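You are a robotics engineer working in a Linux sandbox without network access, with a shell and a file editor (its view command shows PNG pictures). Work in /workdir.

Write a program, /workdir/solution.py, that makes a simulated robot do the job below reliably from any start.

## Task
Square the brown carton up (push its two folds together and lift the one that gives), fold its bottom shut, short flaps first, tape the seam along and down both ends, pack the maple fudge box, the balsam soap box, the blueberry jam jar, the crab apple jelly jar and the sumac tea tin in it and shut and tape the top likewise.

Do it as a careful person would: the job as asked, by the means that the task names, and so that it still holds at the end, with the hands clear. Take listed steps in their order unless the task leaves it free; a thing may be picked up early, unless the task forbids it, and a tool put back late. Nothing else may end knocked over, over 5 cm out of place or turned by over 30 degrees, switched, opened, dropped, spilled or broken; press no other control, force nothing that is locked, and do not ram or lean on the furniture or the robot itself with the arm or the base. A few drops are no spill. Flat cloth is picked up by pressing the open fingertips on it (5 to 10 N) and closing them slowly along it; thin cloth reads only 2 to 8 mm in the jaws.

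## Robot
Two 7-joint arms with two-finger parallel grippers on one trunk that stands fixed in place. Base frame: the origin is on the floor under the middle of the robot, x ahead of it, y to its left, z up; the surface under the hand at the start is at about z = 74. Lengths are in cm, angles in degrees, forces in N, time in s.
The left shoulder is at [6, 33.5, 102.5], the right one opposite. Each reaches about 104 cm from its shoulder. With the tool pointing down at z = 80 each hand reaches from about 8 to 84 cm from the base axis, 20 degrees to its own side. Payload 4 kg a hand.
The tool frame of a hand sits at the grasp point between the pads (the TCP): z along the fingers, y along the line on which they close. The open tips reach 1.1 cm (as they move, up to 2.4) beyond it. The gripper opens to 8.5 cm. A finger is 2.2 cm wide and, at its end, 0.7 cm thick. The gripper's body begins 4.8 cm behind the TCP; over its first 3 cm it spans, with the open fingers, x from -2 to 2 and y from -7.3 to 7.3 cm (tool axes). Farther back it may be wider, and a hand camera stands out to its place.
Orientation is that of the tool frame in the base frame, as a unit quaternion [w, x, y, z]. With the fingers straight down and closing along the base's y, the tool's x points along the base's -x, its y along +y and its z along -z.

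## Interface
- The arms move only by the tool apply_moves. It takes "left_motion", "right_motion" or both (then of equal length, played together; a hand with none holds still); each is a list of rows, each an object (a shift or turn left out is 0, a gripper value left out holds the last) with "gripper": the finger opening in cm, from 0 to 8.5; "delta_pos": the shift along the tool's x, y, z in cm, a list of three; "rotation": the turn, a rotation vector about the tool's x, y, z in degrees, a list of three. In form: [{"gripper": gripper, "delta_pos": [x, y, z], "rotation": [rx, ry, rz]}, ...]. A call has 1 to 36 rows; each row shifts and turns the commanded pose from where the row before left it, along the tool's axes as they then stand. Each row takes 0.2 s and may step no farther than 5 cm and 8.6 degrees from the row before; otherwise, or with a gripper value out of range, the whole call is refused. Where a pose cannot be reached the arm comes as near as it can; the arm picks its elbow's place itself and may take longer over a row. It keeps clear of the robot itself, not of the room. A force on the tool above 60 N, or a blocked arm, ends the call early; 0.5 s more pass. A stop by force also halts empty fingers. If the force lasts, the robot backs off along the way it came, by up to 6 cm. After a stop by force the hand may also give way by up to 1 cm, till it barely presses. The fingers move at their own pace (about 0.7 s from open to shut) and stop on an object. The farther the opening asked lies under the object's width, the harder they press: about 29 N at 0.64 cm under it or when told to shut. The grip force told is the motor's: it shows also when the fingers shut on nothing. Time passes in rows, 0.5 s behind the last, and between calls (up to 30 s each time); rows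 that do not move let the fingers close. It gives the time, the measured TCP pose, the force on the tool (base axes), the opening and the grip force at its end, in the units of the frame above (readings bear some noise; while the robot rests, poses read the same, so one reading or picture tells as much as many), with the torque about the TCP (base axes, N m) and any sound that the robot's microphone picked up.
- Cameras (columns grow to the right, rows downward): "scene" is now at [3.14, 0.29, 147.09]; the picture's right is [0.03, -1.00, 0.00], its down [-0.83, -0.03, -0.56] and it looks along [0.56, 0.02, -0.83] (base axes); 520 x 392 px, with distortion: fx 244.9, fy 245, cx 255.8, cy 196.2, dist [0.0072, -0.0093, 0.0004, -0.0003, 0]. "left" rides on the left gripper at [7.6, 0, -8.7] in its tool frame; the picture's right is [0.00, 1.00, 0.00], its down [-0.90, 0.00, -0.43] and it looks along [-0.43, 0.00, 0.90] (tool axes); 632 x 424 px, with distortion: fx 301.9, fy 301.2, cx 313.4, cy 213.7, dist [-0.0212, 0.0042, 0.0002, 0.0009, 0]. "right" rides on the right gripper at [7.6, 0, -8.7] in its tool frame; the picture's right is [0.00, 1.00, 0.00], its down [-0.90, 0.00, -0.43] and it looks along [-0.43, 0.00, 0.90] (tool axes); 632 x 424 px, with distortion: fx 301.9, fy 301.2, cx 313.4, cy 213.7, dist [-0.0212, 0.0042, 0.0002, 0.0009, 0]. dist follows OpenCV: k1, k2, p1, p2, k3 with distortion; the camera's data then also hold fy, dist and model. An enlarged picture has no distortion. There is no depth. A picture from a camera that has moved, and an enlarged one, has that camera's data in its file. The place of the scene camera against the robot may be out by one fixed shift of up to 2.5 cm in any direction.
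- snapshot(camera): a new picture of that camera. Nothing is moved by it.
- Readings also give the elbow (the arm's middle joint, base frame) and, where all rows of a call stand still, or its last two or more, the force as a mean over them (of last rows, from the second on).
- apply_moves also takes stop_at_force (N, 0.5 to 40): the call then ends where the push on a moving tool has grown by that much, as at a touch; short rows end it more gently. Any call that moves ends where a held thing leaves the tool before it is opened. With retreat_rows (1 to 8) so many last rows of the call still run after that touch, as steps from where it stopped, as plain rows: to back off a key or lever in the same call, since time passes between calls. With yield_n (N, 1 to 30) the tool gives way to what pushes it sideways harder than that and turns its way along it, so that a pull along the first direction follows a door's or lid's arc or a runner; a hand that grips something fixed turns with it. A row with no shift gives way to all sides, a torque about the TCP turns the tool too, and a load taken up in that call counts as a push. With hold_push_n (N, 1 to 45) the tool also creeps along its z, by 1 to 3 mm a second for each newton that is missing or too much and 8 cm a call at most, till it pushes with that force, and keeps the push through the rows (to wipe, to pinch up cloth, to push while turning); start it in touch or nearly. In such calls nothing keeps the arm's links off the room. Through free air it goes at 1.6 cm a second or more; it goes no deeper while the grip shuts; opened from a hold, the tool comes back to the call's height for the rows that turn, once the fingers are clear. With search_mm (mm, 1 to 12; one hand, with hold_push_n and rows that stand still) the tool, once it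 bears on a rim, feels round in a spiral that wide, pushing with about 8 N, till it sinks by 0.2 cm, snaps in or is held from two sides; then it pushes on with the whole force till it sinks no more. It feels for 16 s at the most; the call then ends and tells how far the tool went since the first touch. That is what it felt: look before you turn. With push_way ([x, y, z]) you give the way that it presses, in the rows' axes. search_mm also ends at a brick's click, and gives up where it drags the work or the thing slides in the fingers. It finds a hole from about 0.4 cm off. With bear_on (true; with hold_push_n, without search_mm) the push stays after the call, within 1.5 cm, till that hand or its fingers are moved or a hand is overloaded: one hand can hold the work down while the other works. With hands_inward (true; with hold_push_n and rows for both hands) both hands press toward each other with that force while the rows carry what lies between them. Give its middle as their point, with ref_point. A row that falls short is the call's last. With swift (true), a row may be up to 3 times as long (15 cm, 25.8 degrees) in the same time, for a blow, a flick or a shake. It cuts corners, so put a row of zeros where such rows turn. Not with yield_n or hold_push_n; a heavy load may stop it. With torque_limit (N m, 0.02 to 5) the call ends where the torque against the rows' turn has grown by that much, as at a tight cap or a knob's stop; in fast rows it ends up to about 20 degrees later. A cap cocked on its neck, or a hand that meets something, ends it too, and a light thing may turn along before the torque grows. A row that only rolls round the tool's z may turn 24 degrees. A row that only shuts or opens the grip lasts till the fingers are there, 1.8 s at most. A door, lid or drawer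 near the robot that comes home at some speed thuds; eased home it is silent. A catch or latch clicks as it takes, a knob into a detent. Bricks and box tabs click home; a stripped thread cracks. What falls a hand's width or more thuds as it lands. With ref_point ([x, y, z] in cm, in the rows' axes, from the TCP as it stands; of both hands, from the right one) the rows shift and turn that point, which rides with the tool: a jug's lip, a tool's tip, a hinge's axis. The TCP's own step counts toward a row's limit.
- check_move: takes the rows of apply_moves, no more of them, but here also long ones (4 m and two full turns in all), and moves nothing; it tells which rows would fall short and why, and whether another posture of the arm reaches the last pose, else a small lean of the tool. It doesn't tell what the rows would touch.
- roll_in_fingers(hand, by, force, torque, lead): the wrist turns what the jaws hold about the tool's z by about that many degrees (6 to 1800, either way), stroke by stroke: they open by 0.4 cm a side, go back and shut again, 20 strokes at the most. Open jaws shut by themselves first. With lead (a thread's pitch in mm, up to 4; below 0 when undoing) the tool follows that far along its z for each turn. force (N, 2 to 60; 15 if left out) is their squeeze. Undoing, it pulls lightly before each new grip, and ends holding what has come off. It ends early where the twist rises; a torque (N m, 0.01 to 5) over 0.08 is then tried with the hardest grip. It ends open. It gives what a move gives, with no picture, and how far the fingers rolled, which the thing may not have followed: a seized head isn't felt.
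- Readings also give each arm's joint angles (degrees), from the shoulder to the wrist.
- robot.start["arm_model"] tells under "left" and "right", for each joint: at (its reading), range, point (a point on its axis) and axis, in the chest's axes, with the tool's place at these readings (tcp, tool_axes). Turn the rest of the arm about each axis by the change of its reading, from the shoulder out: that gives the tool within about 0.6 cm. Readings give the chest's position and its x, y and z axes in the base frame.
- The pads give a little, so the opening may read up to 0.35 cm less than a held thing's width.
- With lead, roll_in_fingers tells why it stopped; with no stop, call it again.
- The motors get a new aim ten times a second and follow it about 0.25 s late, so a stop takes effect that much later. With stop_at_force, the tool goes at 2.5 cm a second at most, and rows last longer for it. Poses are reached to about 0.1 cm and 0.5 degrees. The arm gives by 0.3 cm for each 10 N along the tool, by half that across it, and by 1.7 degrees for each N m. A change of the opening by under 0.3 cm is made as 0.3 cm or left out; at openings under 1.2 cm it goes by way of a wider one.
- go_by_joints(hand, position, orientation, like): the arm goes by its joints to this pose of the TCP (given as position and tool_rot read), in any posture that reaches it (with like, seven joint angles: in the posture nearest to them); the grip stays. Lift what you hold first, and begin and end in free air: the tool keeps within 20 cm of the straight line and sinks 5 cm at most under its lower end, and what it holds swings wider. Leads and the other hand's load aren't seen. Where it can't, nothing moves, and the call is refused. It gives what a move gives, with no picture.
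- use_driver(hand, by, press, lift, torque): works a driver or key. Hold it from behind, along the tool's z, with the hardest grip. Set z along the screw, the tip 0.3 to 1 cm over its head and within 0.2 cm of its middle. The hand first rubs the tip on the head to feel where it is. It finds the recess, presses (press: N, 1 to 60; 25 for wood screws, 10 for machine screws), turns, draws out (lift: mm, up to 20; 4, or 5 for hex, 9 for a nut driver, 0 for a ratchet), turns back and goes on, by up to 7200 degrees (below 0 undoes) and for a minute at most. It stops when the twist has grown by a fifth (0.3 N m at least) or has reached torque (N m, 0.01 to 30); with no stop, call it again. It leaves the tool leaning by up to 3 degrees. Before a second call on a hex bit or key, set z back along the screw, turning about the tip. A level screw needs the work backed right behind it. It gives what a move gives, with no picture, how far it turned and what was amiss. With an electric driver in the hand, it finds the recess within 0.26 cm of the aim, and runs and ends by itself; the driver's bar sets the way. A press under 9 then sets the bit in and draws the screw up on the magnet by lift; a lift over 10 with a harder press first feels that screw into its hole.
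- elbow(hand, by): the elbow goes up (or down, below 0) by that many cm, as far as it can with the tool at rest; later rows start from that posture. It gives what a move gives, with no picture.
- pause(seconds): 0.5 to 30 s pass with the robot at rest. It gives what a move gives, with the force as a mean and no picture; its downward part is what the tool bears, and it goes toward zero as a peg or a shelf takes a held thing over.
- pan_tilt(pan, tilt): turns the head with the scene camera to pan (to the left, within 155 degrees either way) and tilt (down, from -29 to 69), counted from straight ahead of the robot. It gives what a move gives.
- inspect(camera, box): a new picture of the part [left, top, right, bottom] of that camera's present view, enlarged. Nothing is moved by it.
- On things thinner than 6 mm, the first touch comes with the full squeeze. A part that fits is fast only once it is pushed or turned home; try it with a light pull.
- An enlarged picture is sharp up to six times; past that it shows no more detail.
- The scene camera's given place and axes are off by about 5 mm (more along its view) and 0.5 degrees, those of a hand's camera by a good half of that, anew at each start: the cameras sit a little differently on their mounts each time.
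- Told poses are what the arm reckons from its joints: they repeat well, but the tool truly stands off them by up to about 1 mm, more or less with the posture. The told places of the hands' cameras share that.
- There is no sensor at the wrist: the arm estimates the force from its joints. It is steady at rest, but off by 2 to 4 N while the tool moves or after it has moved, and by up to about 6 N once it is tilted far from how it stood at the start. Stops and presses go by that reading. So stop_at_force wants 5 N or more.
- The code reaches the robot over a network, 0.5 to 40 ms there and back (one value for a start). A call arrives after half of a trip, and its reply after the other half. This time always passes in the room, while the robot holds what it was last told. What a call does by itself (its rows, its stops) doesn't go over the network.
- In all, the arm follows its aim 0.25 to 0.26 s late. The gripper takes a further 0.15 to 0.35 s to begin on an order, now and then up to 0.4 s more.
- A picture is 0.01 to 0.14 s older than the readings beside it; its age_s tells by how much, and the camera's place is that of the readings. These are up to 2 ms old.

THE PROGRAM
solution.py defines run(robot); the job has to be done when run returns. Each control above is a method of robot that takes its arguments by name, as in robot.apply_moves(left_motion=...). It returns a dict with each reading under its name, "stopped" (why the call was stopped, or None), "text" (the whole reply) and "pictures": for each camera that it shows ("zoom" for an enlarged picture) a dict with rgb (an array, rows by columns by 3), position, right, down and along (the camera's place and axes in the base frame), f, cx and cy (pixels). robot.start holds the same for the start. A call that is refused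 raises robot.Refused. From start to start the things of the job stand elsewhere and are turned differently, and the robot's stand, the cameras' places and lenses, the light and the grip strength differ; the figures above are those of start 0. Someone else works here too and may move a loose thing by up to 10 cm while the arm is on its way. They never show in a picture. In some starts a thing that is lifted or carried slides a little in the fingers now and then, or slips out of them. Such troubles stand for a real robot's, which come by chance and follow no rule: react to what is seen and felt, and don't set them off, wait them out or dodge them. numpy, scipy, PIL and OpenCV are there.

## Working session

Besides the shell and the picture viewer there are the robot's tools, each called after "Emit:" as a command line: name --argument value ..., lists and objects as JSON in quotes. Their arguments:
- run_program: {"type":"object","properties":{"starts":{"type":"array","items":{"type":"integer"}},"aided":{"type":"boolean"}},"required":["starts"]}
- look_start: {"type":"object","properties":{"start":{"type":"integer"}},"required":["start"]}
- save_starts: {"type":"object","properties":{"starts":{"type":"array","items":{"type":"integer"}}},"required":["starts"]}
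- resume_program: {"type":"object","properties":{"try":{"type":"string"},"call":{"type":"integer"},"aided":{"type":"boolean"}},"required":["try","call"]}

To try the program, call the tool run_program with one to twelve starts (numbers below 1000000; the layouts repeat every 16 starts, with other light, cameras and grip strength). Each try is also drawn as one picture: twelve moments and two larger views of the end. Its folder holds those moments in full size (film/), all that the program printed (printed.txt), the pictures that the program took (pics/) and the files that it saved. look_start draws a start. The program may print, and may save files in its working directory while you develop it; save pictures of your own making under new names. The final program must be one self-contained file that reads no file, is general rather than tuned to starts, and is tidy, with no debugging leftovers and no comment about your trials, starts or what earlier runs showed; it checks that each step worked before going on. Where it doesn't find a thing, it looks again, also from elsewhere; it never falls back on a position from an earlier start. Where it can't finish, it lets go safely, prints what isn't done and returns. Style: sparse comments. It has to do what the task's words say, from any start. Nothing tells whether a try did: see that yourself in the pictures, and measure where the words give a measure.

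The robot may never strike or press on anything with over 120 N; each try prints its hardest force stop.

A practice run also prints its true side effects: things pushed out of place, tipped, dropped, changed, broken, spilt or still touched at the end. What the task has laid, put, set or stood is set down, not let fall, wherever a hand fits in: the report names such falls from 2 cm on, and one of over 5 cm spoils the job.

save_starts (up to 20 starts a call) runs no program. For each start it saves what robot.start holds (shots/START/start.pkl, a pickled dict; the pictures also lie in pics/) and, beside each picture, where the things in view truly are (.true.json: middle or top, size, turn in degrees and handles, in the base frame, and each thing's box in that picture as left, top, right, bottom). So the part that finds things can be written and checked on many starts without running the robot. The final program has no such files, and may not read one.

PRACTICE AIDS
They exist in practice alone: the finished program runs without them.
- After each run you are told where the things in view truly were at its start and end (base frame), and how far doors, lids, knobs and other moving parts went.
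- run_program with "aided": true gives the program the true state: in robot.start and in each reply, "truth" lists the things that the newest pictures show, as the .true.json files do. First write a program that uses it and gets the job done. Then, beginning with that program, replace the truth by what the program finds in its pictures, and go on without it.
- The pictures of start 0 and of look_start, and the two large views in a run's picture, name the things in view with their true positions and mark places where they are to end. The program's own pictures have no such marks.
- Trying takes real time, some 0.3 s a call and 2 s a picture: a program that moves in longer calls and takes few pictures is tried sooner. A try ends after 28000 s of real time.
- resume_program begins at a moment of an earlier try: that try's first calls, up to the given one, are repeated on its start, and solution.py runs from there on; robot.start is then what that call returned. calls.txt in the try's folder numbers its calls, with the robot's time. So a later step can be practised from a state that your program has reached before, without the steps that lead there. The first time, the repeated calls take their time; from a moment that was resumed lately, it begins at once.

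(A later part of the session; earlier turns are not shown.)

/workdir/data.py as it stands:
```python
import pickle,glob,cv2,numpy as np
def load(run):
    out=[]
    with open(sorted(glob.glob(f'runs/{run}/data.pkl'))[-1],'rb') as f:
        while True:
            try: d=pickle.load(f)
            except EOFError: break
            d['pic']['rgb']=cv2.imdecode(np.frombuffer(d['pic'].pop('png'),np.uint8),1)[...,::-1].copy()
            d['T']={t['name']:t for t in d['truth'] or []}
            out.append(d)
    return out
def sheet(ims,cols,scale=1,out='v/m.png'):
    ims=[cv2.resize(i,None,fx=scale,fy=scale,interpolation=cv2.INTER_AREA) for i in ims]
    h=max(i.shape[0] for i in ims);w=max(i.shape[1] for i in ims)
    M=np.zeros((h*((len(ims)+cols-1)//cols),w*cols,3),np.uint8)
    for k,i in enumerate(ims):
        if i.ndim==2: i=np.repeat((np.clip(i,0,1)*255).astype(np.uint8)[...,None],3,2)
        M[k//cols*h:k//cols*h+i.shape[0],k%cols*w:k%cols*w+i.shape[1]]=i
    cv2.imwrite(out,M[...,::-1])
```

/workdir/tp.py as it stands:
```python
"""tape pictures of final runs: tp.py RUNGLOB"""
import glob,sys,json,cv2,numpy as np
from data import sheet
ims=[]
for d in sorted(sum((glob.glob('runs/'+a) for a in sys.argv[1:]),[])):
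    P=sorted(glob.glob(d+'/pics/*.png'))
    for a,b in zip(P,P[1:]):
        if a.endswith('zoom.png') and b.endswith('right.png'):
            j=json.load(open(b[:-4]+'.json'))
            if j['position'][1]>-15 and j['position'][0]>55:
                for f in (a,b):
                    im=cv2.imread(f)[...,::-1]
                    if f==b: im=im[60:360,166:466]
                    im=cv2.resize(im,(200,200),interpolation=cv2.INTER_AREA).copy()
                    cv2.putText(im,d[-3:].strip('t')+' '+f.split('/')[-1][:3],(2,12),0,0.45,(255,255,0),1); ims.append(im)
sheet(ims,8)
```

```bash
cd /workdir; python3 tp.py '073_*'; sed -n '160,198p' runs/073_start121/calls.txt | awk '{printf "%s:%s:%s ", $1,$2,substr($4,1,4)}'; echo; ls runs/073_start121/pics/*.png | tail -14 | xargs -n1 basename | tr '\n' ' '; grep -n "step 6" runs/069_start105/log.txt; sed -n '/=== step 6/,/=== step 7/p' runs/069_start105/log.txt | cut -c1-150 | head -64
```

```text
160:374.1:snap 161:378.1:appl 162:382.0:appl 163:382.0:snap 164:385.7:appl 165:385.7:snap 166:387.6:appl 167:389.1:appl 168:389.8:appl 169:390.5:appl 170:391.2:appl 171:391.9:appl 172:392.7:appl 173:393.4:appl 174:394.1:appl 175:397.0:appl 176:399.9:appl 177:400.0:snap 178:402.9:appl 179:404.5:appl 180:405.8:appl 181:409.2:appl 182:410.9:appl 183:410.9:snap 184:417.1:appl 185:422.0:appl 186:422.8:appl 187:427.5:appl 188:427.5:snap 189:432.0:appl 190:432.1:snap 191:436.9:appl 192:438.7:appl 193:439.6:appl 194:440.9:appl 195:442.9:appl 196:450.3:go_b 197:457.6:go_b 198:458.9:appl 
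141_zoom.png 142_zoom.png 152_zoom.png 153_zoom.png 161_zoom.png 162_zoom.png 190_right.png 194_right.png 198_right.png 200_right.png 212_right.png 219_right.png 225_right.png 227_right.png 139:=== step 6 taping the bottom after call 137
=== step 6 taping the bottom after call 137
138 t312 take_gun:1745 appl r[50.3,-10.9,102.4] F[-1,0,-1] g6.5/0   
139 t315 take_gun:1745 appl r[34.4,-44.3,96.9] F[0,1,0] g6.5/0   
EYE 140 gun [29.8, -45.0] 8 err [0.14, -0.03, -0.0] 0.5 score 0.72
141 t318 take_gun:1750 appl r[34.4,-44.4,83.9] F[0,0,0] g6.5/0   
142 t321 take_gun:1751 appl r[34.4,-44.5,76.8] F[-1,-1,0] g6.5/0   
143 t323 take_gun:1752 appl r[34.5,-44.5,76.8] F[-2,-1,0] g2.2/40   
EYE 144 gun_in_hand [-0.12  0.    0.35  0.06] score 0.72
145 t327 take_gun:1758 appl r[34.4,-50.2,86.2] F[-1,0,-4] g2.2/40   
146 t331 take_gun:1759 appl r[52.1,-17.3,114.4] F[-2,2,-5] g2.2/40   
EYE 147 gun_in_hand [-0.18  0.    0.39 -0.38] score 0.72
148 t334 lay_tape:1798 appl r[57.7,7.8,112.9] F[-2,2,-4] g2.2/40   
EYE 149 gun_in_hand [-0.14  0.    0.39 -0.38] score 0.72
150 t335 lay_tape:1800 appl r[57.6,7.8,104.7] F[-1,2,-4] g2.2/40   
151 t336 feel_wall:1772 appl r[57.3,7.6,104.6] F[0,2,-4] g2.2/40   
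152 t338 feel_wall:1772 appl r[57.1,7.5,104.6] F[0,2,-4] g2.2/40   
153 t338 feel_wall:1772 appl r[56.9,7.4,104.6] F[-1,3,-5] g2.2/40   
154 t339 feel_wall:1772 appl r[56.6,7.2,104.6] F[-1,3,-4] g2.2/40   
155 t340 feel_wall:1772 appl r[56.3,7.0,104.6] F[0,4,-5] g2.2/40   
156 t340 feel_wall:1772 appl r[56.0,7.0,104.6] F[-1,3,-5] g2.2/40   
157 t341 feel_wall:1772 appl r[55.9,6.8,104.7] F[0,2,-4] g2.2/40   
158 t342 feel_wall:1772 appl r[55.6,6.6,104.7] F[2,4,-5] g2.2/40   
159 t345 lay_tape:1805 appl r[55.9,5.6,110.7] F[5,5,-4] g2.3/40  rip, rip 
160 t348 lay_tape:1809 appl r[49.4,0.9,111.8] F[0,4,-2] g2.2/39  rip 
EYE 161 gun_in_hand [-0.08  0.    0.31  0.36] score 0.72
162 t351 lay_tape:1812 appl r[42.1,-3.3,112.2] F[-1,3,6] g2.2/39  rip, rip 
163 t352 lay_tape:1815 appl l[34.3,-7.8,95.3] F[0,0,-1] g7.1/0 stopped in row 3 (left hand): the held thing left the tool; the commanded pose is now t
164 t354 lay_tape:1815 appl l[34.5,-8.0,98.5] F[-1,-1,-2] g7.1/0   
165 t357 lay_tape:1816 appl l[38.5,3.5,95.6] F[-1,2,2] g5.0/0   
166 t359 lay_tape:1817 appl l[38.5,3.2,95.2] F[-1,3,23] g5.2/5   
EYE 167 gun_in_hand [-0.07  0.    0.32  0.13] score 0.72
168 t365 lay_tape:1820 appl r[24.7,-13.4,111.0] F[-2,3,-5] g2.2/39  rip, rip, rip, rip 
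169 t370 lay_tape:1821 appl r[13.5,-19.9,100.4] F[-2,2,-4] g2.2/40   
EYE 170 gun_in_hand [0.25 0.   0.08 1.94] score 0.72
171 t372 lay_tape:1823 appl r[13.4,-19.8,98.4] F[-3,1,-4] g2.2/40   
172 t372 feel_wall:1772 appl r[13.9,-19.6,98.4] F[-3,1,-5] g2.2/40   
173 t373 feel_wall:1772 appl r[14.1,-19.5,98.4] F[-3,1,-5] g2.2/40   
174 t374 feel_wall:1772 appl r[14.4,-19.3,98.4] F[-2,1,-5] g2.2/40   
175 t374 feel_wall:1772 appl r[14.6,-19.1,98.4] F[-2,2,-4] g2.2/40   
176 t375 feel_wall:1772 appl r[14.9,-19.0,98.4] F[-3,2,-4] g2.2/40   
177 t376 feel_wall:1772 appl r[14.9,-18.9,98.5] F[-6,-1,-4] g2.2/40  rip 
178 t379 lay_tape:1825 appl r[15.2,-18.7,93.7] F[-10,-3,-3] g2.2/40  rip 
179 t382 lay_tape:1827 appl r[18.1,-17.2,113.3] F[-1,2,-5] g2.2/40  snap 
180 t385 lay_tape:1828 appl r[52.0,-17.3,114.6] F[-2,2,-5] g2.2/40   
EYE 181 gun_in_hand [ 0.17 -0.    0.32  0.59] score 0.72
182 t389 put_gun_back:1763 appl r[34.2,-49.7,91.1] F[1,0,-4] g2.2/40   
EYE 183 gun_in_hand [ 0.2  -0.    0.28  0.47] score 0.72
184 t394 put_gun_back:1765 appl r[34.0,-44.3,76.8] F[-2,-1,5] g2.2/40   
185 t396 tape:1843 appl r[34.0,-44.3,76.9] F[0,-1,1] g5.1/0   
186 t398 withdraw:368 appl r[34.0,-44.4,88.7] F[-1,0,1] g5.0/0   
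187 t399 look:862 appl r[34.0,-44.4,88.6] F[-1,-1,1] g8.5/0   
188 t401 look:862 go_b r[34.2,-42.8,93.0] F[-1,0,0] g8.5/0   q[-90, 22, -78, 124, 21, 47, 5] 
189 t404 look:862 go_b r[34.0,-44.2,102.0] F[-1,-1,0] g8.5/0   q[-124, 29, -120, 124, 29, 54, -9] 
191 t407 look:862 appl r[34.0,-52.1,102.0] F[-1,0,0] g8.5/0   
193 t409 look:862 appl r[34.0,-36.0,102.1] F[-1,-2,0] g8.5/0   
EYE 194 gun_as_it_lies [29.6, -44.9] 9 err [0.21, -0.07, -0.0] 1.2 score 0.86
196 t413 taped:905 go_b r[47.1,-30.3,111.9] F[-1,-1,0] g8.5/0   q[-77, 32, -106, 98, 28, 66, -20] 
197 t416 taped:905 go_b r[57.6,-17.3,109.0] F[-2,0,-1] g8.5/0   q[-27, 42, -77, 69, 33, 81, -20] 
198 t418 taped:905 go_b r[55.6,4.3,101.2] F[-1,-1,1] g8.5/0   q[22, 54, -54, 40, 42, 98, -24] 
199 t419 taped:906 appl r[55.6,4.4,96.2] F[-1,-1,0] g8.5/0   
201 t421 withdraw:368 appl r[55.5,4.5,104.1] F[-1,0,-1] g8.5/0   
202 t425 back_off:374 appl r[34.2,-45.1,103.0] F[0,0,0] g8.5/0   
EYE 202 taped 1.0 score 0.86
203 t425 tape:1852 appl l[38.4,3.4,95.8] F[1,0,0] g5.0/0 stopped in row 3 (left hand): the held thing left the tool; the commanded pose is now the mea
```

View /workdir/v/m.png

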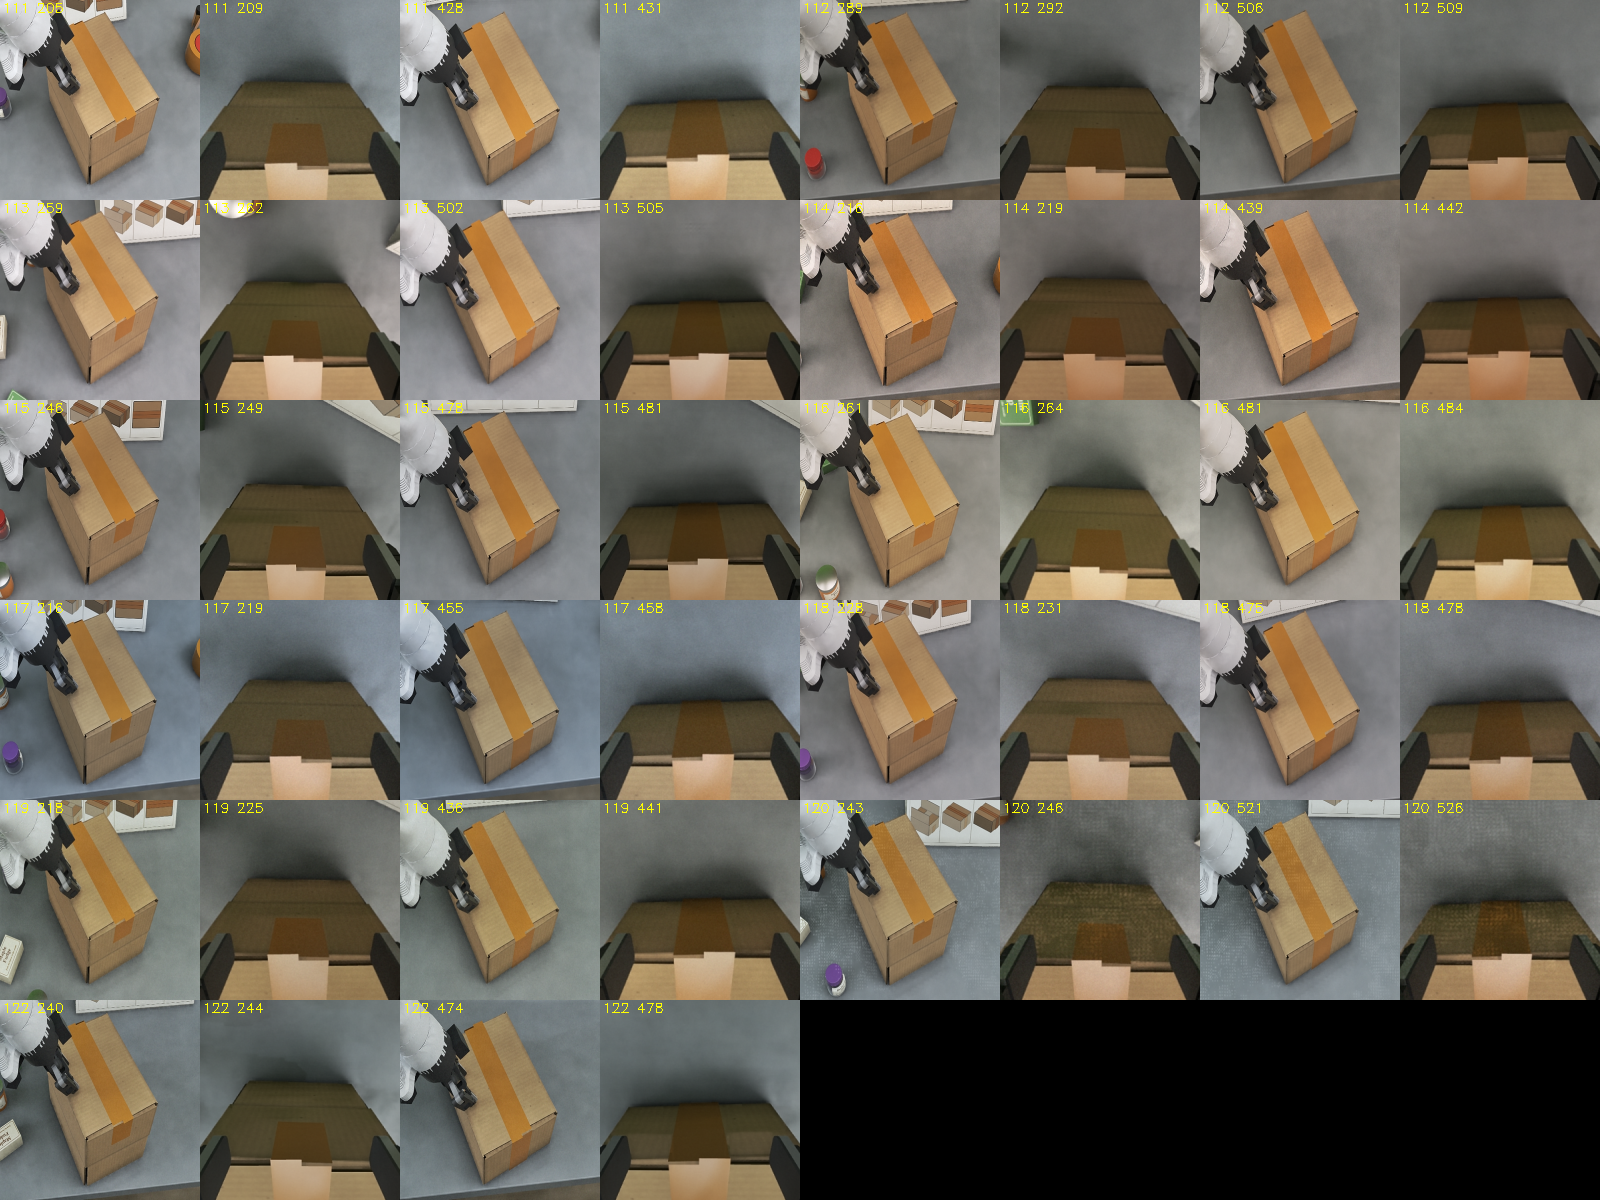

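View /workdir/runs/073_start121/film.png

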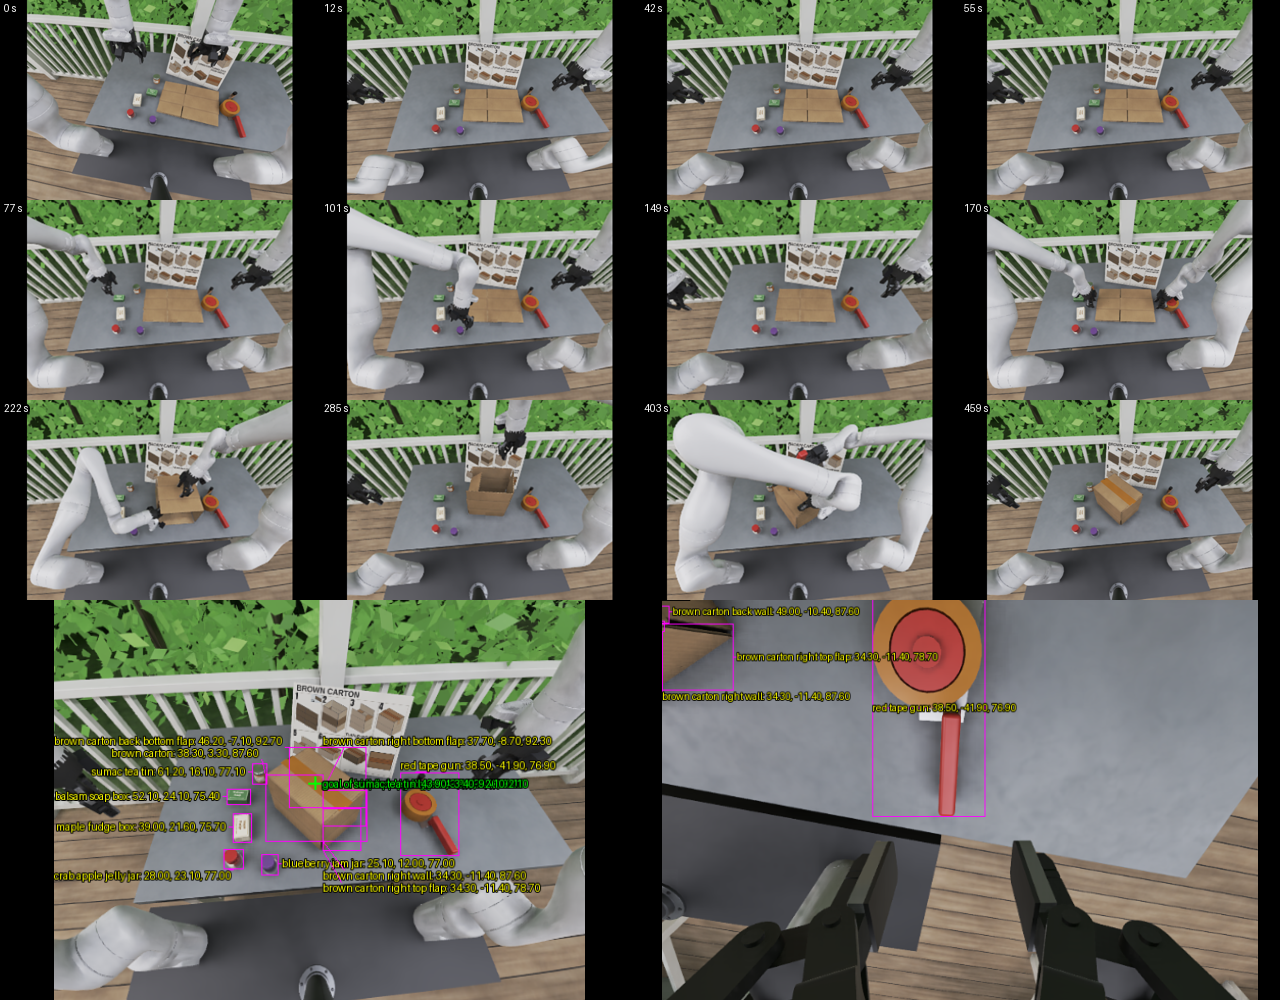

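```bash
cd /workdir && diff -r src src_070 && echo same
```

```text
## REAL PROGRAM in src/ (a_kin, b_hands, c_eyes, d_job; dev_*.py only for practice); build with ./b.sh; mock.py = offline reach check
work pose ridge (tape reach): x=clip(48,edge+15.5,foot-18); y=-10-1.5(x-46); yaw=19-2.2(x-46)
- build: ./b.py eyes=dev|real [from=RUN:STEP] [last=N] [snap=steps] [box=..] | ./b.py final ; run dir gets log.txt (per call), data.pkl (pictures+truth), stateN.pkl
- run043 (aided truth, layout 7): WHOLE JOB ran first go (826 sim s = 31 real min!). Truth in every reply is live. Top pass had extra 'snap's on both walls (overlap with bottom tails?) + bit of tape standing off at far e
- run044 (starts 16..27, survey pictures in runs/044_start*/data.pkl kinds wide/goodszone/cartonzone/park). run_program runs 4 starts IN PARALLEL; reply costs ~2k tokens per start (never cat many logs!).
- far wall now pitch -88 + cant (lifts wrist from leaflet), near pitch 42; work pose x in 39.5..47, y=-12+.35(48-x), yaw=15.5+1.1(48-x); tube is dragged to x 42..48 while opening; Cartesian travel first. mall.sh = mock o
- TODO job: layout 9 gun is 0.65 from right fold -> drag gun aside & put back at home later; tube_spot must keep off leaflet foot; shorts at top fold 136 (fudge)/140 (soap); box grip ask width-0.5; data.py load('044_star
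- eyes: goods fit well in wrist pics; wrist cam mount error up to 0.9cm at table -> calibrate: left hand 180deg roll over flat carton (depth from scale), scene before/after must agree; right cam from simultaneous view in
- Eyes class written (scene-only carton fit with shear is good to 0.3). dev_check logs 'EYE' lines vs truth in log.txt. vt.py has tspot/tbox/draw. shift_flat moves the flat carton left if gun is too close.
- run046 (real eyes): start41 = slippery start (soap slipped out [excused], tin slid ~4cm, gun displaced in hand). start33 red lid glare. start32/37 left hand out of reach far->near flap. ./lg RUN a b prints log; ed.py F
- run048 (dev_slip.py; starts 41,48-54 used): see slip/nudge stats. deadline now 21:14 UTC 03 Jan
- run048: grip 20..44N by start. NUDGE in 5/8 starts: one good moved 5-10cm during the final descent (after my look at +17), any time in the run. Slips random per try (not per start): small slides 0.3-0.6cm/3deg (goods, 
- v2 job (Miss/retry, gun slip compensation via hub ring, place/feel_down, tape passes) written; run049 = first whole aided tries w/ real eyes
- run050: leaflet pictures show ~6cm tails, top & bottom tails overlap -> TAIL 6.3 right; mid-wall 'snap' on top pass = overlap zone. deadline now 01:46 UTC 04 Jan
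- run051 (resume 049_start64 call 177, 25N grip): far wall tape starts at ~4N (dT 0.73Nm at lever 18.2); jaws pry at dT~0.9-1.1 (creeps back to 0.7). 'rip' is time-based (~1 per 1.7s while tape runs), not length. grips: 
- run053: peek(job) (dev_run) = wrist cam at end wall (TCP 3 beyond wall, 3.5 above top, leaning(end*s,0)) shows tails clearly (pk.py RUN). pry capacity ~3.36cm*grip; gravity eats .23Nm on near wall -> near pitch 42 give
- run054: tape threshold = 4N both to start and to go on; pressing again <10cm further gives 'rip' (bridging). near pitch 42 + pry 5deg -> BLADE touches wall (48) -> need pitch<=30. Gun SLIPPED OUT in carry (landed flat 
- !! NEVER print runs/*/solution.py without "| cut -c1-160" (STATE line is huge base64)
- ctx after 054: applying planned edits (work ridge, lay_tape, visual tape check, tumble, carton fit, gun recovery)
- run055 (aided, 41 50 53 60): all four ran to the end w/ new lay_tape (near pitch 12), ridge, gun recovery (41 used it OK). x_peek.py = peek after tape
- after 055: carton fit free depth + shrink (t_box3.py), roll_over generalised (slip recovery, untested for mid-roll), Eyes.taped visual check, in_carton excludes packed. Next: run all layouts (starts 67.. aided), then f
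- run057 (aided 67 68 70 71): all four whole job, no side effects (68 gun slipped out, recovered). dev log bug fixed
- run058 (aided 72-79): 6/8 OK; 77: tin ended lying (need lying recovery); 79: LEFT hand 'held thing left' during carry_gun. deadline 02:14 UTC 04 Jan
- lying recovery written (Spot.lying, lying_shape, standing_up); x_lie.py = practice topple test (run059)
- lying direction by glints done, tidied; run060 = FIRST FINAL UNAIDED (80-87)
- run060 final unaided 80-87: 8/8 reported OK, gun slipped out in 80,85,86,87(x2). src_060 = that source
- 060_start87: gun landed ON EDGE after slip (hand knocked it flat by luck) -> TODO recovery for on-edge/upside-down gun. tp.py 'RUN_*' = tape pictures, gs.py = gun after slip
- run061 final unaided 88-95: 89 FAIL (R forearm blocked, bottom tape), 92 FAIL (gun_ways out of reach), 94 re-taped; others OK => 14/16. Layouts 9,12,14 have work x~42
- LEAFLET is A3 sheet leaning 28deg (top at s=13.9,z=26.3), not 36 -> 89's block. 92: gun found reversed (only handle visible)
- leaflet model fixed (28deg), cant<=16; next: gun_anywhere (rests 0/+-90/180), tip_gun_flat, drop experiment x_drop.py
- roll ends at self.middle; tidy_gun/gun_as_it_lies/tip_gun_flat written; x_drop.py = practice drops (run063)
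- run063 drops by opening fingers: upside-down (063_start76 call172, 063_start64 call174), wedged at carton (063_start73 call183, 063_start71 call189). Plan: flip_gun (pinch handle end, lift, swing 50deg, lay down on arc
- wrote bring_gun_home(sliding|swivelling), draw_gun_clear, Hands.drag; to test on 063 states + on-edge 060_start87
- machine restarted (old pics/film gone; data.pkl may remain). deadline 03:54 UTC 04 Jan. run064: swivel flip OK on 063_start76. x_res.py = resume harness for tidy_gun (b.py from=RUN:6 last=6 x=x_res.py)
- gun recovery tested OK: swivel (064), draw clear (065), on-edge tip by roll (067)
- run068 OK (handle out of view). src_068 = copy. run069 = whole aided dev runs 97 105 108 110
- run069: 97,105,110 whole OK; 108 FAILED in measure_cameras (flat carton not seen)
same
```

```bash
cd /workdir && grep -n "def \|^class " src/d_job.py src/b_hands.py src/a_kin.py | cut -c1-170
```

```text
src/d_job.py:3:def flap_axes(out, angle):
src/d_job.py:8:class Body(namedtuple('Body', 'half depth below above rise upright')):
src/d_job.py:12:    def corners(self, roll):
src/d_job.py:16:class Job:
src/d_job.py:17:    def __init__(self, robot):
src/d_job.py:23:    def expect(self, holds, trouble, kind=Trouble):
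src/d_job.py:27:    def retry(self, step):
src/d_job.py:36:    def expect_still(self, found, spot):
src/d_job.py:39:    def block(self, spot, half_s, half_l, top):
src/d_job.py:42:    def best(self, options):
src/d_job.py:51:    def find_leaflet(self):
src/d_job.py:57:    def find_goods(self):
src/d_job.py:61:    def find_carton(self):
src/d_job.py:67:    def survey(self):
src/d_job.py:87:    def shift_needed(self):
src/d_job.py:93:    def tube_spot(self):
src/d_job.py:101:    def room_left(self, p):
src/d_job.py:113:    def in_the_way(self, name):
src/d_job.py:119:    def free_places(self, name):
src/d_job.py:134:    def make_room(self):
src/d_job.py:147:    def grasp_height(self, name):
src/d_job.py:150:    def crowding(self, name, pose):
src/d_job.py:162:    def grasps(self, name, lean, onward):
src/d_job.py:171:    def standing_up(self, name):
src/d_job.py:176:        def awkward(end):
src/d_job.py:188:    def down_to(self, pose):
src/d_job.py:191:    def pick(self, name, lean, onward):
src/d_job.py:219:    def place(self, name, over, down):
src/d_job.py:238:    def put_down(self, name, way):
src/d_job.py:245:    def set_aside(self, name):
src/d_job.py:246:        def onward(pose):
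src/d_job.py:253:    def put_in(self, name, s, l, side, lean):
src/d_job.py:266:        def onward(pose):
src/d_job.py:282:    def pack(self):
src/d_job.py:295:    def shift_flat(self, by):
src/d_job.py:301:    def square(self):
src/d_job.py:304:        def edge(p, out, lean):
src/d_job.py:308:        def fingers(angle, push, rise=0.0):
src/d_job.py:318:        def through(*stages):
src/d_job.py:321:        def above(by):
src/d_job.py:325:        def come():
src/d_job.py:346:        def pushing():
src/d_job.py:357:    def lock(self):
src/d_job.py:363:        def on_top(l, side, height, gap):
src/d_job.py:366:        def press(hand, l, gap, newtons):
src/d_job.py:387:        def finger(angle, heading):
src/d_job.py:408:    def clamp(self, body, spot, roll, tilt, lift, apart):
src/d_job.py:419:    def roll_plan(self, body, start, done, roll, yaw):
src/d_job.py:421:        def tilt(angle):
src/d_job.py:433:    def find_resting(self, body, spot, rolls):
src/d_job.py:448:    def roll_over(self, body, spot, ends):
src/d_job.py:452:        def attempt():
src/d_job.py:459:            def part(a, b):
src/d_job.py:485:    def stand_up(self):
src/d_job.py:490:    def turn_over(self):
src/d_job.py:498:    def take_by_flap(self, after):
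src/d_job.py:519:    def let_flap_go(self):
src/d_job.py:523:    def shut(self):
src/d_job.py:527:        def on_edge(box, angle, lift=0.0):
src/d_job.py:535:        def right_flap(box):
src/d_job.py:541:        def short_flap(end):
src/d_job.py:549:        def on_tips(lift):
src/d_job.py:552:        def astride(angle, lift=0.0):
src/d_job.py:583:    def aside(self, box, pose):
src/d_job.py:591:    def gun_pose(self, origin, axes):
src/d_job.py:594:    def roller_at(self, p, n, way, pitch, cant=0):
src/d_job.py:599:    def on_far(self, box, depth, below, pitch, cant):
src/d_job.py:602:    def behind(self, box, cant):
src/d_job.py:607:    def cant(self, box):
src/d_job.py:611:    def raising(self, gun, turn, end):
src/d_job.py:623:    def gun_ways(self, gun, box):
src/d_job.py:643:    def watch_gun(self):
src/d_job.py:649:    def carry_gun(self, poses, step=0.8, turn=4):
src/d_job.py:651:        def made_up_for(pose):
src/d_job.py:660:    def sliding(self, turn):
src/d_job.py:671:    def swivelling(self, turn):
src/d_job.py:683:    def bring_gun_home(self):
src/d_job.py:702:    def draw_gun_clear(self):
src/d_job.py:706:        def merit(way):
src/d_job.py:713:    def tidy_gun(self):
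src/d_job.py:724:    def take_gun(self):
src/d_job.py:742:    def put_gun_back(self):
src/d_job.py:748:    def feel_wall(self, pose_at, twist):
src/d_job.py:759:    def lay_tape(self, firmer):
src/d_job.py:765:        def runs(poses, step):
src/d_job.py:770:        def on_far(depth, below=TAIL):
src/d_job.py:773:        def on_top(along, pitch, depth=0.65):
src/d_job.py:776:        def on_near(depth, below=1.5, pitch=12):
src/d_job.py:812:    def tape(self):
src/d_job.py:838:    def let_go(self):
src/d_job.py:852:    def steps(self):
src/d_job.py:860:def run(robot):
src/b_hands.py:11:class Hands:
src/b_hands.py:14:    def __init__(self, robot):
src/b_hands.py:23:    def pose(self, hand):
src/b_hands.py:27:    def force(self, hand):
src/b_hands.py:30:    def torque(self, hand):
src/b_hands.py:33:    def gap(self, hand):
src/b_hands.py:36:    def holds(self, hand):
src/b_hands.py:39:    def joints(self, hand):
src/b_hands.py:42:    def take(self, reply):
src/b_hands.py:46:    def settle(self, *hands):
src/b_hands.py:49:    def paced(self, paths):
src/b_hands.py:59:    def move(self, step=3.5, turn=8.0, grip=None, rest=0, laden=False, **options):
src/b_hands.py:100:    def go(self, **how):
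src/b_hands.py:104:    def grip(self, **gaps):
src/b_hands.py:107:    def bear(self, hand, newtons):
src/b_hands.py:114:    def lift_off(self, hand, by=2.5):
src/b_hands.py:118:    def drag(self, hand, pose, gap, by):
src/b_hands.py:127:    def feel_down(self, hand, way):
src/b_hands.py:138:    def withdraw(self, hand):
src/b_hands.py:148:    def back_off(self, *hands):
src/b_hands.py:153:    def balls(self, hand, q):
src/b_hands.py:161:    def from_blocks(self, p, only=None):
src/b_hands.py:168:    def room_at(self, pose):
src/b_hands.py:171:    def clearance(self, hand, q):
src/b_hands.py:183:    def rate(self, hand, poses):
src/b_hands.py:194:    def cost(self, hand, poses):
src/b_hands.py:197:    def route(self, hand, goal, direct):
src/b_hands.py:203:        def free(a, b, at_a, at_b):
src/b_hands.py:223:    def swing(self, hand, q, pose=None):
src/b_hands.py:232:    def straight(self, hand, poses, strain):
src/b_hands.py:253:    def travel(self, hand, poses, gap=None):
src/b_hands.py:277:    def park(self, *hands):
src/a_kin.py:30:class Trouble(Exception):
src/a_kin.py:34:class Miss(Trouble):
src/a_kin.py:38:def sind(a):
src/a_kin.py:42:def cosd(a):
src/a_kin.py:46:def norm(v):
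src/a_kin.py:50:def unit(v):
src/a_kin.py:55:def wrap(a, period=360):
src/a_kin.py:59:def rot(axis, deg):
src/a_kin.py:63:def rotvec(R):
src/a_kin.py:67:def frame(yaw):
src/a_kin.py:71:class Spot:
src/a_kin.py:74:    def __init__(self, c, yaw, tipped=0):
src/a_kin.py:78:    def at(self, s=0, l=0, z=0):
src/a_kin.py:81:    def local(self, p):
src/a_kin.py:84:    def toward(self, other, t):
src/a_kin.py:87:    def near(self, other, cm, degrees):
src/a_kin.py:91:def at_height(p, z):
src/a_kin.py:95:def outside(p, spot, half_s, half_l):
src/a_kin.py:101:def from_good(p, name, spot):
src/a_kin.py:108:def tool(z, x):
src/a_kin.py:115:def leaning(toward, deg):
src/a_kin.py:120:def tip_reach(gap):
src/a_kin.py:124:def touching(p, n, R, gap):
src/a_kin.py:129:def shifted(pose, by):
src/a_kin.py:133:def between(a, b, t):
src/a_kin.py:137:def steps(a, b, step, turn):
src/a_kin.py:142:def densify(poses, step, turn):
src/a_kin.py:150:class Arm:
src/a_kin.py:153:    def __init__(self, start, hand):
src/a_kin.py:165:    def forward(self, q):
src/a_kin.py:175:    def solve(self, pose, q, rounds):
src/a_kin.py:188:    def strain(self, q):
src/a_kin.py:201:    def follow(self, poses, q):
src/a_kin.py:214:    def postures(self, pose):
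```

```bash
cd /workdir && sed -n 1,135p src/d_job.py
```

```text
def flap_axes(out, angle):
    """Along a flap of the wall that faces out, and its outer normal, when folded in by the angle."""
    return UP * cosd(angle) - out * sind(angle), out * cosd(angle) + UP * sind(angle)


class Body(namedtuple('Body', 'half depth below above rise upright')):
    """The carton between the hands: half its width and depth, its reach below and above the middle of its walls,
    the hands' height over that middle, and the roll at which it stands upright."""

    def corners(self, roll):
        return A([[s, 0, z] for s in (-self.depth, self.depth) for z in (-self.below, self.above)]) @ rot(Y, roll).T


class Job:
    def __init__(self, robot):
        self.hands = Hands(robot)
        self.eyes = Eyes(robot, self.hands)
        self.packed = {}
        self.gun_back = None

    def expect(self, holds, trouble, kind=Trouble):
        if not holds:
            raise kind(trouble)

    def retry(self, step):
        for _ in range(4):
            try:
                return step()
            except Miss as miss:
                print('Once more: %s.' % miss)
                self.hands.back_off(*HANDS)
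        return step()

    def expect_still(self, found, spot):
        self.expect(not found or found.near(spot, 2.2, 6), 'the carton has moved', Miss)

    def block(self, spot, half_s, half_l, top):
        self.hands.blocks['carton'] = at_height(spot.c, TABLE), rot(UP, spot.yaw), A([half_s, half_l, top - TABLE])

    def best(self, options):
        """Of options that map hands to paths, the one that the arms follow with the least strain."""
        costs = [sum(self.hands.cost(h, option[h]) for h in HANDS if h in option) + option.get('cost', 0)
                 for option in options]
        self.expect(np.isfinite(min(costs, default=np.inf)), 'the work is out of reach')
        return options[int(np.argmin(costs))]

    # The table

    def find_leaflet(self):
        self.leaflet = self.eyes.leaflet()
        if self.leaflet:
            axes = rot(UP, self.leaflet.yaw) @ rot(Y, 28)
            self.hands.blocks['leaflet'] = self.leaflet.at(-0.7) + axes[:, 2] * 15.3, axes, A([0.5, 21, 15.3])

    def find_goods(self):
        self.hands.park('left')
        self.goods = self.eyes.goods(self.goods)

    def find_carton(self):
        eyes, top = self.eyes, self.box.c[2] + FLAP
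        self.box = eyes.seek(lambda: eyes.sure(eyes.carton(self.box, HALF_LONG, HALF_WIDE, top), 0.42), 'the carton')
        self.block(self.box, HALF_LONG, HALF_WIDE, top)
        return self.box

    def survey(self):
        eyes = self.eyes
        self.hands.park(*HANDS)
        eyes.face(-5)
        self.find_leaflet()
        self.flat = eyes.seek(eyes.measure_cameras, 'the flat carton')
        self.block(self.flat, TALL / 2 + FLAP, (LONG + WIDE) / 2, TABLE + 1.3)
        self.find_leaflet()
        self.gun = eyes.seek(eyes.gun_from_above, 'the tape gun')
        self.goods = eyes.goods(GOODS)
        self.borders = eyes.borders([self.flat, *self.goods.values()])
        self.edge = self.borders[0].at(l=-12)[0]
        # The tape gun's whole way is in reach only along this line of places.
        nearest = np.clip(self.edge + 15.5, 40.5, 51)
        for x in np.linspace(max(47, nearest), nearest, 15):
            self.work = Spot([x, -10 + 0.95 * (49 - x), TABLE], 19.5 + 1.5 * (49 - x))
            if self.behind(Spot(at_height(self.work.c, ON_BOTTOM), self.work.yaw), 8 + 1.2 * (47 - x)) > 1.5:
                break
        self.middle = Spot([max(x, 44.5), -11, TABLE], 0)

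    def shift_needed(self):
        """How far the flat carton has to go to the left for the right hand to fit in beside the tape gun."""
        corners = np.vstack([prism(circle(5.35, GUN_HUB), 0, 0), prism(oblong(6.4, 1.1), 0, 0), [GUN_ROLLER]])
        s, l, _ = self.flat.local(self.gun.c + corners @ rot(UP, self.gun.yaw).T).T
        return max(l[np.abs(s) < 7.5] + 26.5, default=0)

    def tube_spot(self):
        """Where the squared tube will lie: it is drawn into easy reach while it opens."""
        p = self.flat.at(l=8.5 - np.clip(self.flat.at(l=8.5)[1] + 20, 0, 15))
        p[0] = np.clip(p[0], 42, max(48, self.edge + 16))
        tube = Spot(p, self.flat.yaw - np.clip(self.flat.yaw, -14, 14))
        room = self.hands.from_blocks(A([tube.at(TALL / 2 + FLAP, l) for l in (-13, 13)]), 'leaflet').min()
        return Spot(tube.at(-np.clip(2.5 - room, 0, 6)), tube.yaw)

    def room_left(self, p):
        """How far points lie from all that the carton and the low fingers will sweep."""
        tube, work, middle = self.tube_spot(), self.work, self.middle
        flat = Spot(self.flat.at(l=max(0, self.shift_needed())), self.flat.yaw)
        gaps = [outside(p, Spot(flat.at(l=22), flat.yaw), 6.5, 3.5),
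                norm((p - tube.at(-12, 13))[..., :2]) - 9, norm((p - work.c)[..., :2]) - 17,
                outside(p, middle, 18, HALF_LONG + 1.5), outside(p, Spot(middle.at(2.5, 19.5), 0), 3, 4.5),
                outside(p, work, HALF_LONG, HALF_WIDE) - 7]
        gaps += [outside(p, tube.toward(end, t), 15, HALF_LONG + 1.5)
                 for end in (middle, Spot(flat.at(l=7), flat.yaw)) for t in np.linspace(0, 1, 5)]
        return np.min(gaps, axis=0)

    def in_the_way(self, name):
        length, width, _ = GOODS[name]
        spot = self.goods[name]
        rim = [spot.at(s * length / 2, l * width / 2) for s in (-1, 1) for l in (-1, 1)]
        return self.room_left(A(rim)).min() if length > width else self.room_left(spot.c) - width / 2

    def free_places(self, name):
        """Where a good can stand out of the way, the nearest places first."""
        length = GOODS[name][0]
        p = A([[x, y, TABLE] for x in np.arange(self.edge + 7, 72) for y in range(-5, 50)])
        gaps = [self.room_left(p) - 1.5 - 0.6 * length, outside(p, self.flat, 13.5, 20.5) - 2 - 0.6 * length,
                19 - np.abs(norm(p[:, :2] - [6, 33.5]) - 46)]
        gaps += [side.local(p)[:, 0] - 2.5 - 0.6 * length for side in self.borders]
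        gaps += [from_good(p, other, spot) - 4.5 - length / 2 for other, spot in self.goods.items() if other != name]
        if self.leaflet:
            gaps.append(outside(p, Spot(self.leaflet.at(10), self.leaflet.yaw), 10, 21) - 9)
        room = np.min(gaps, axis=0)
        self.expect(room.max() > -1.5, 'no free place for the ' + name)
        order = np.argsort(norm(p - self.goods[name].c) + 30 * np.maximum(0, 0.5 - room))
        return p[order][room[order] > min(room.max(), 0) - 1]

    def make_room(self):
        for _ in range(10):
```

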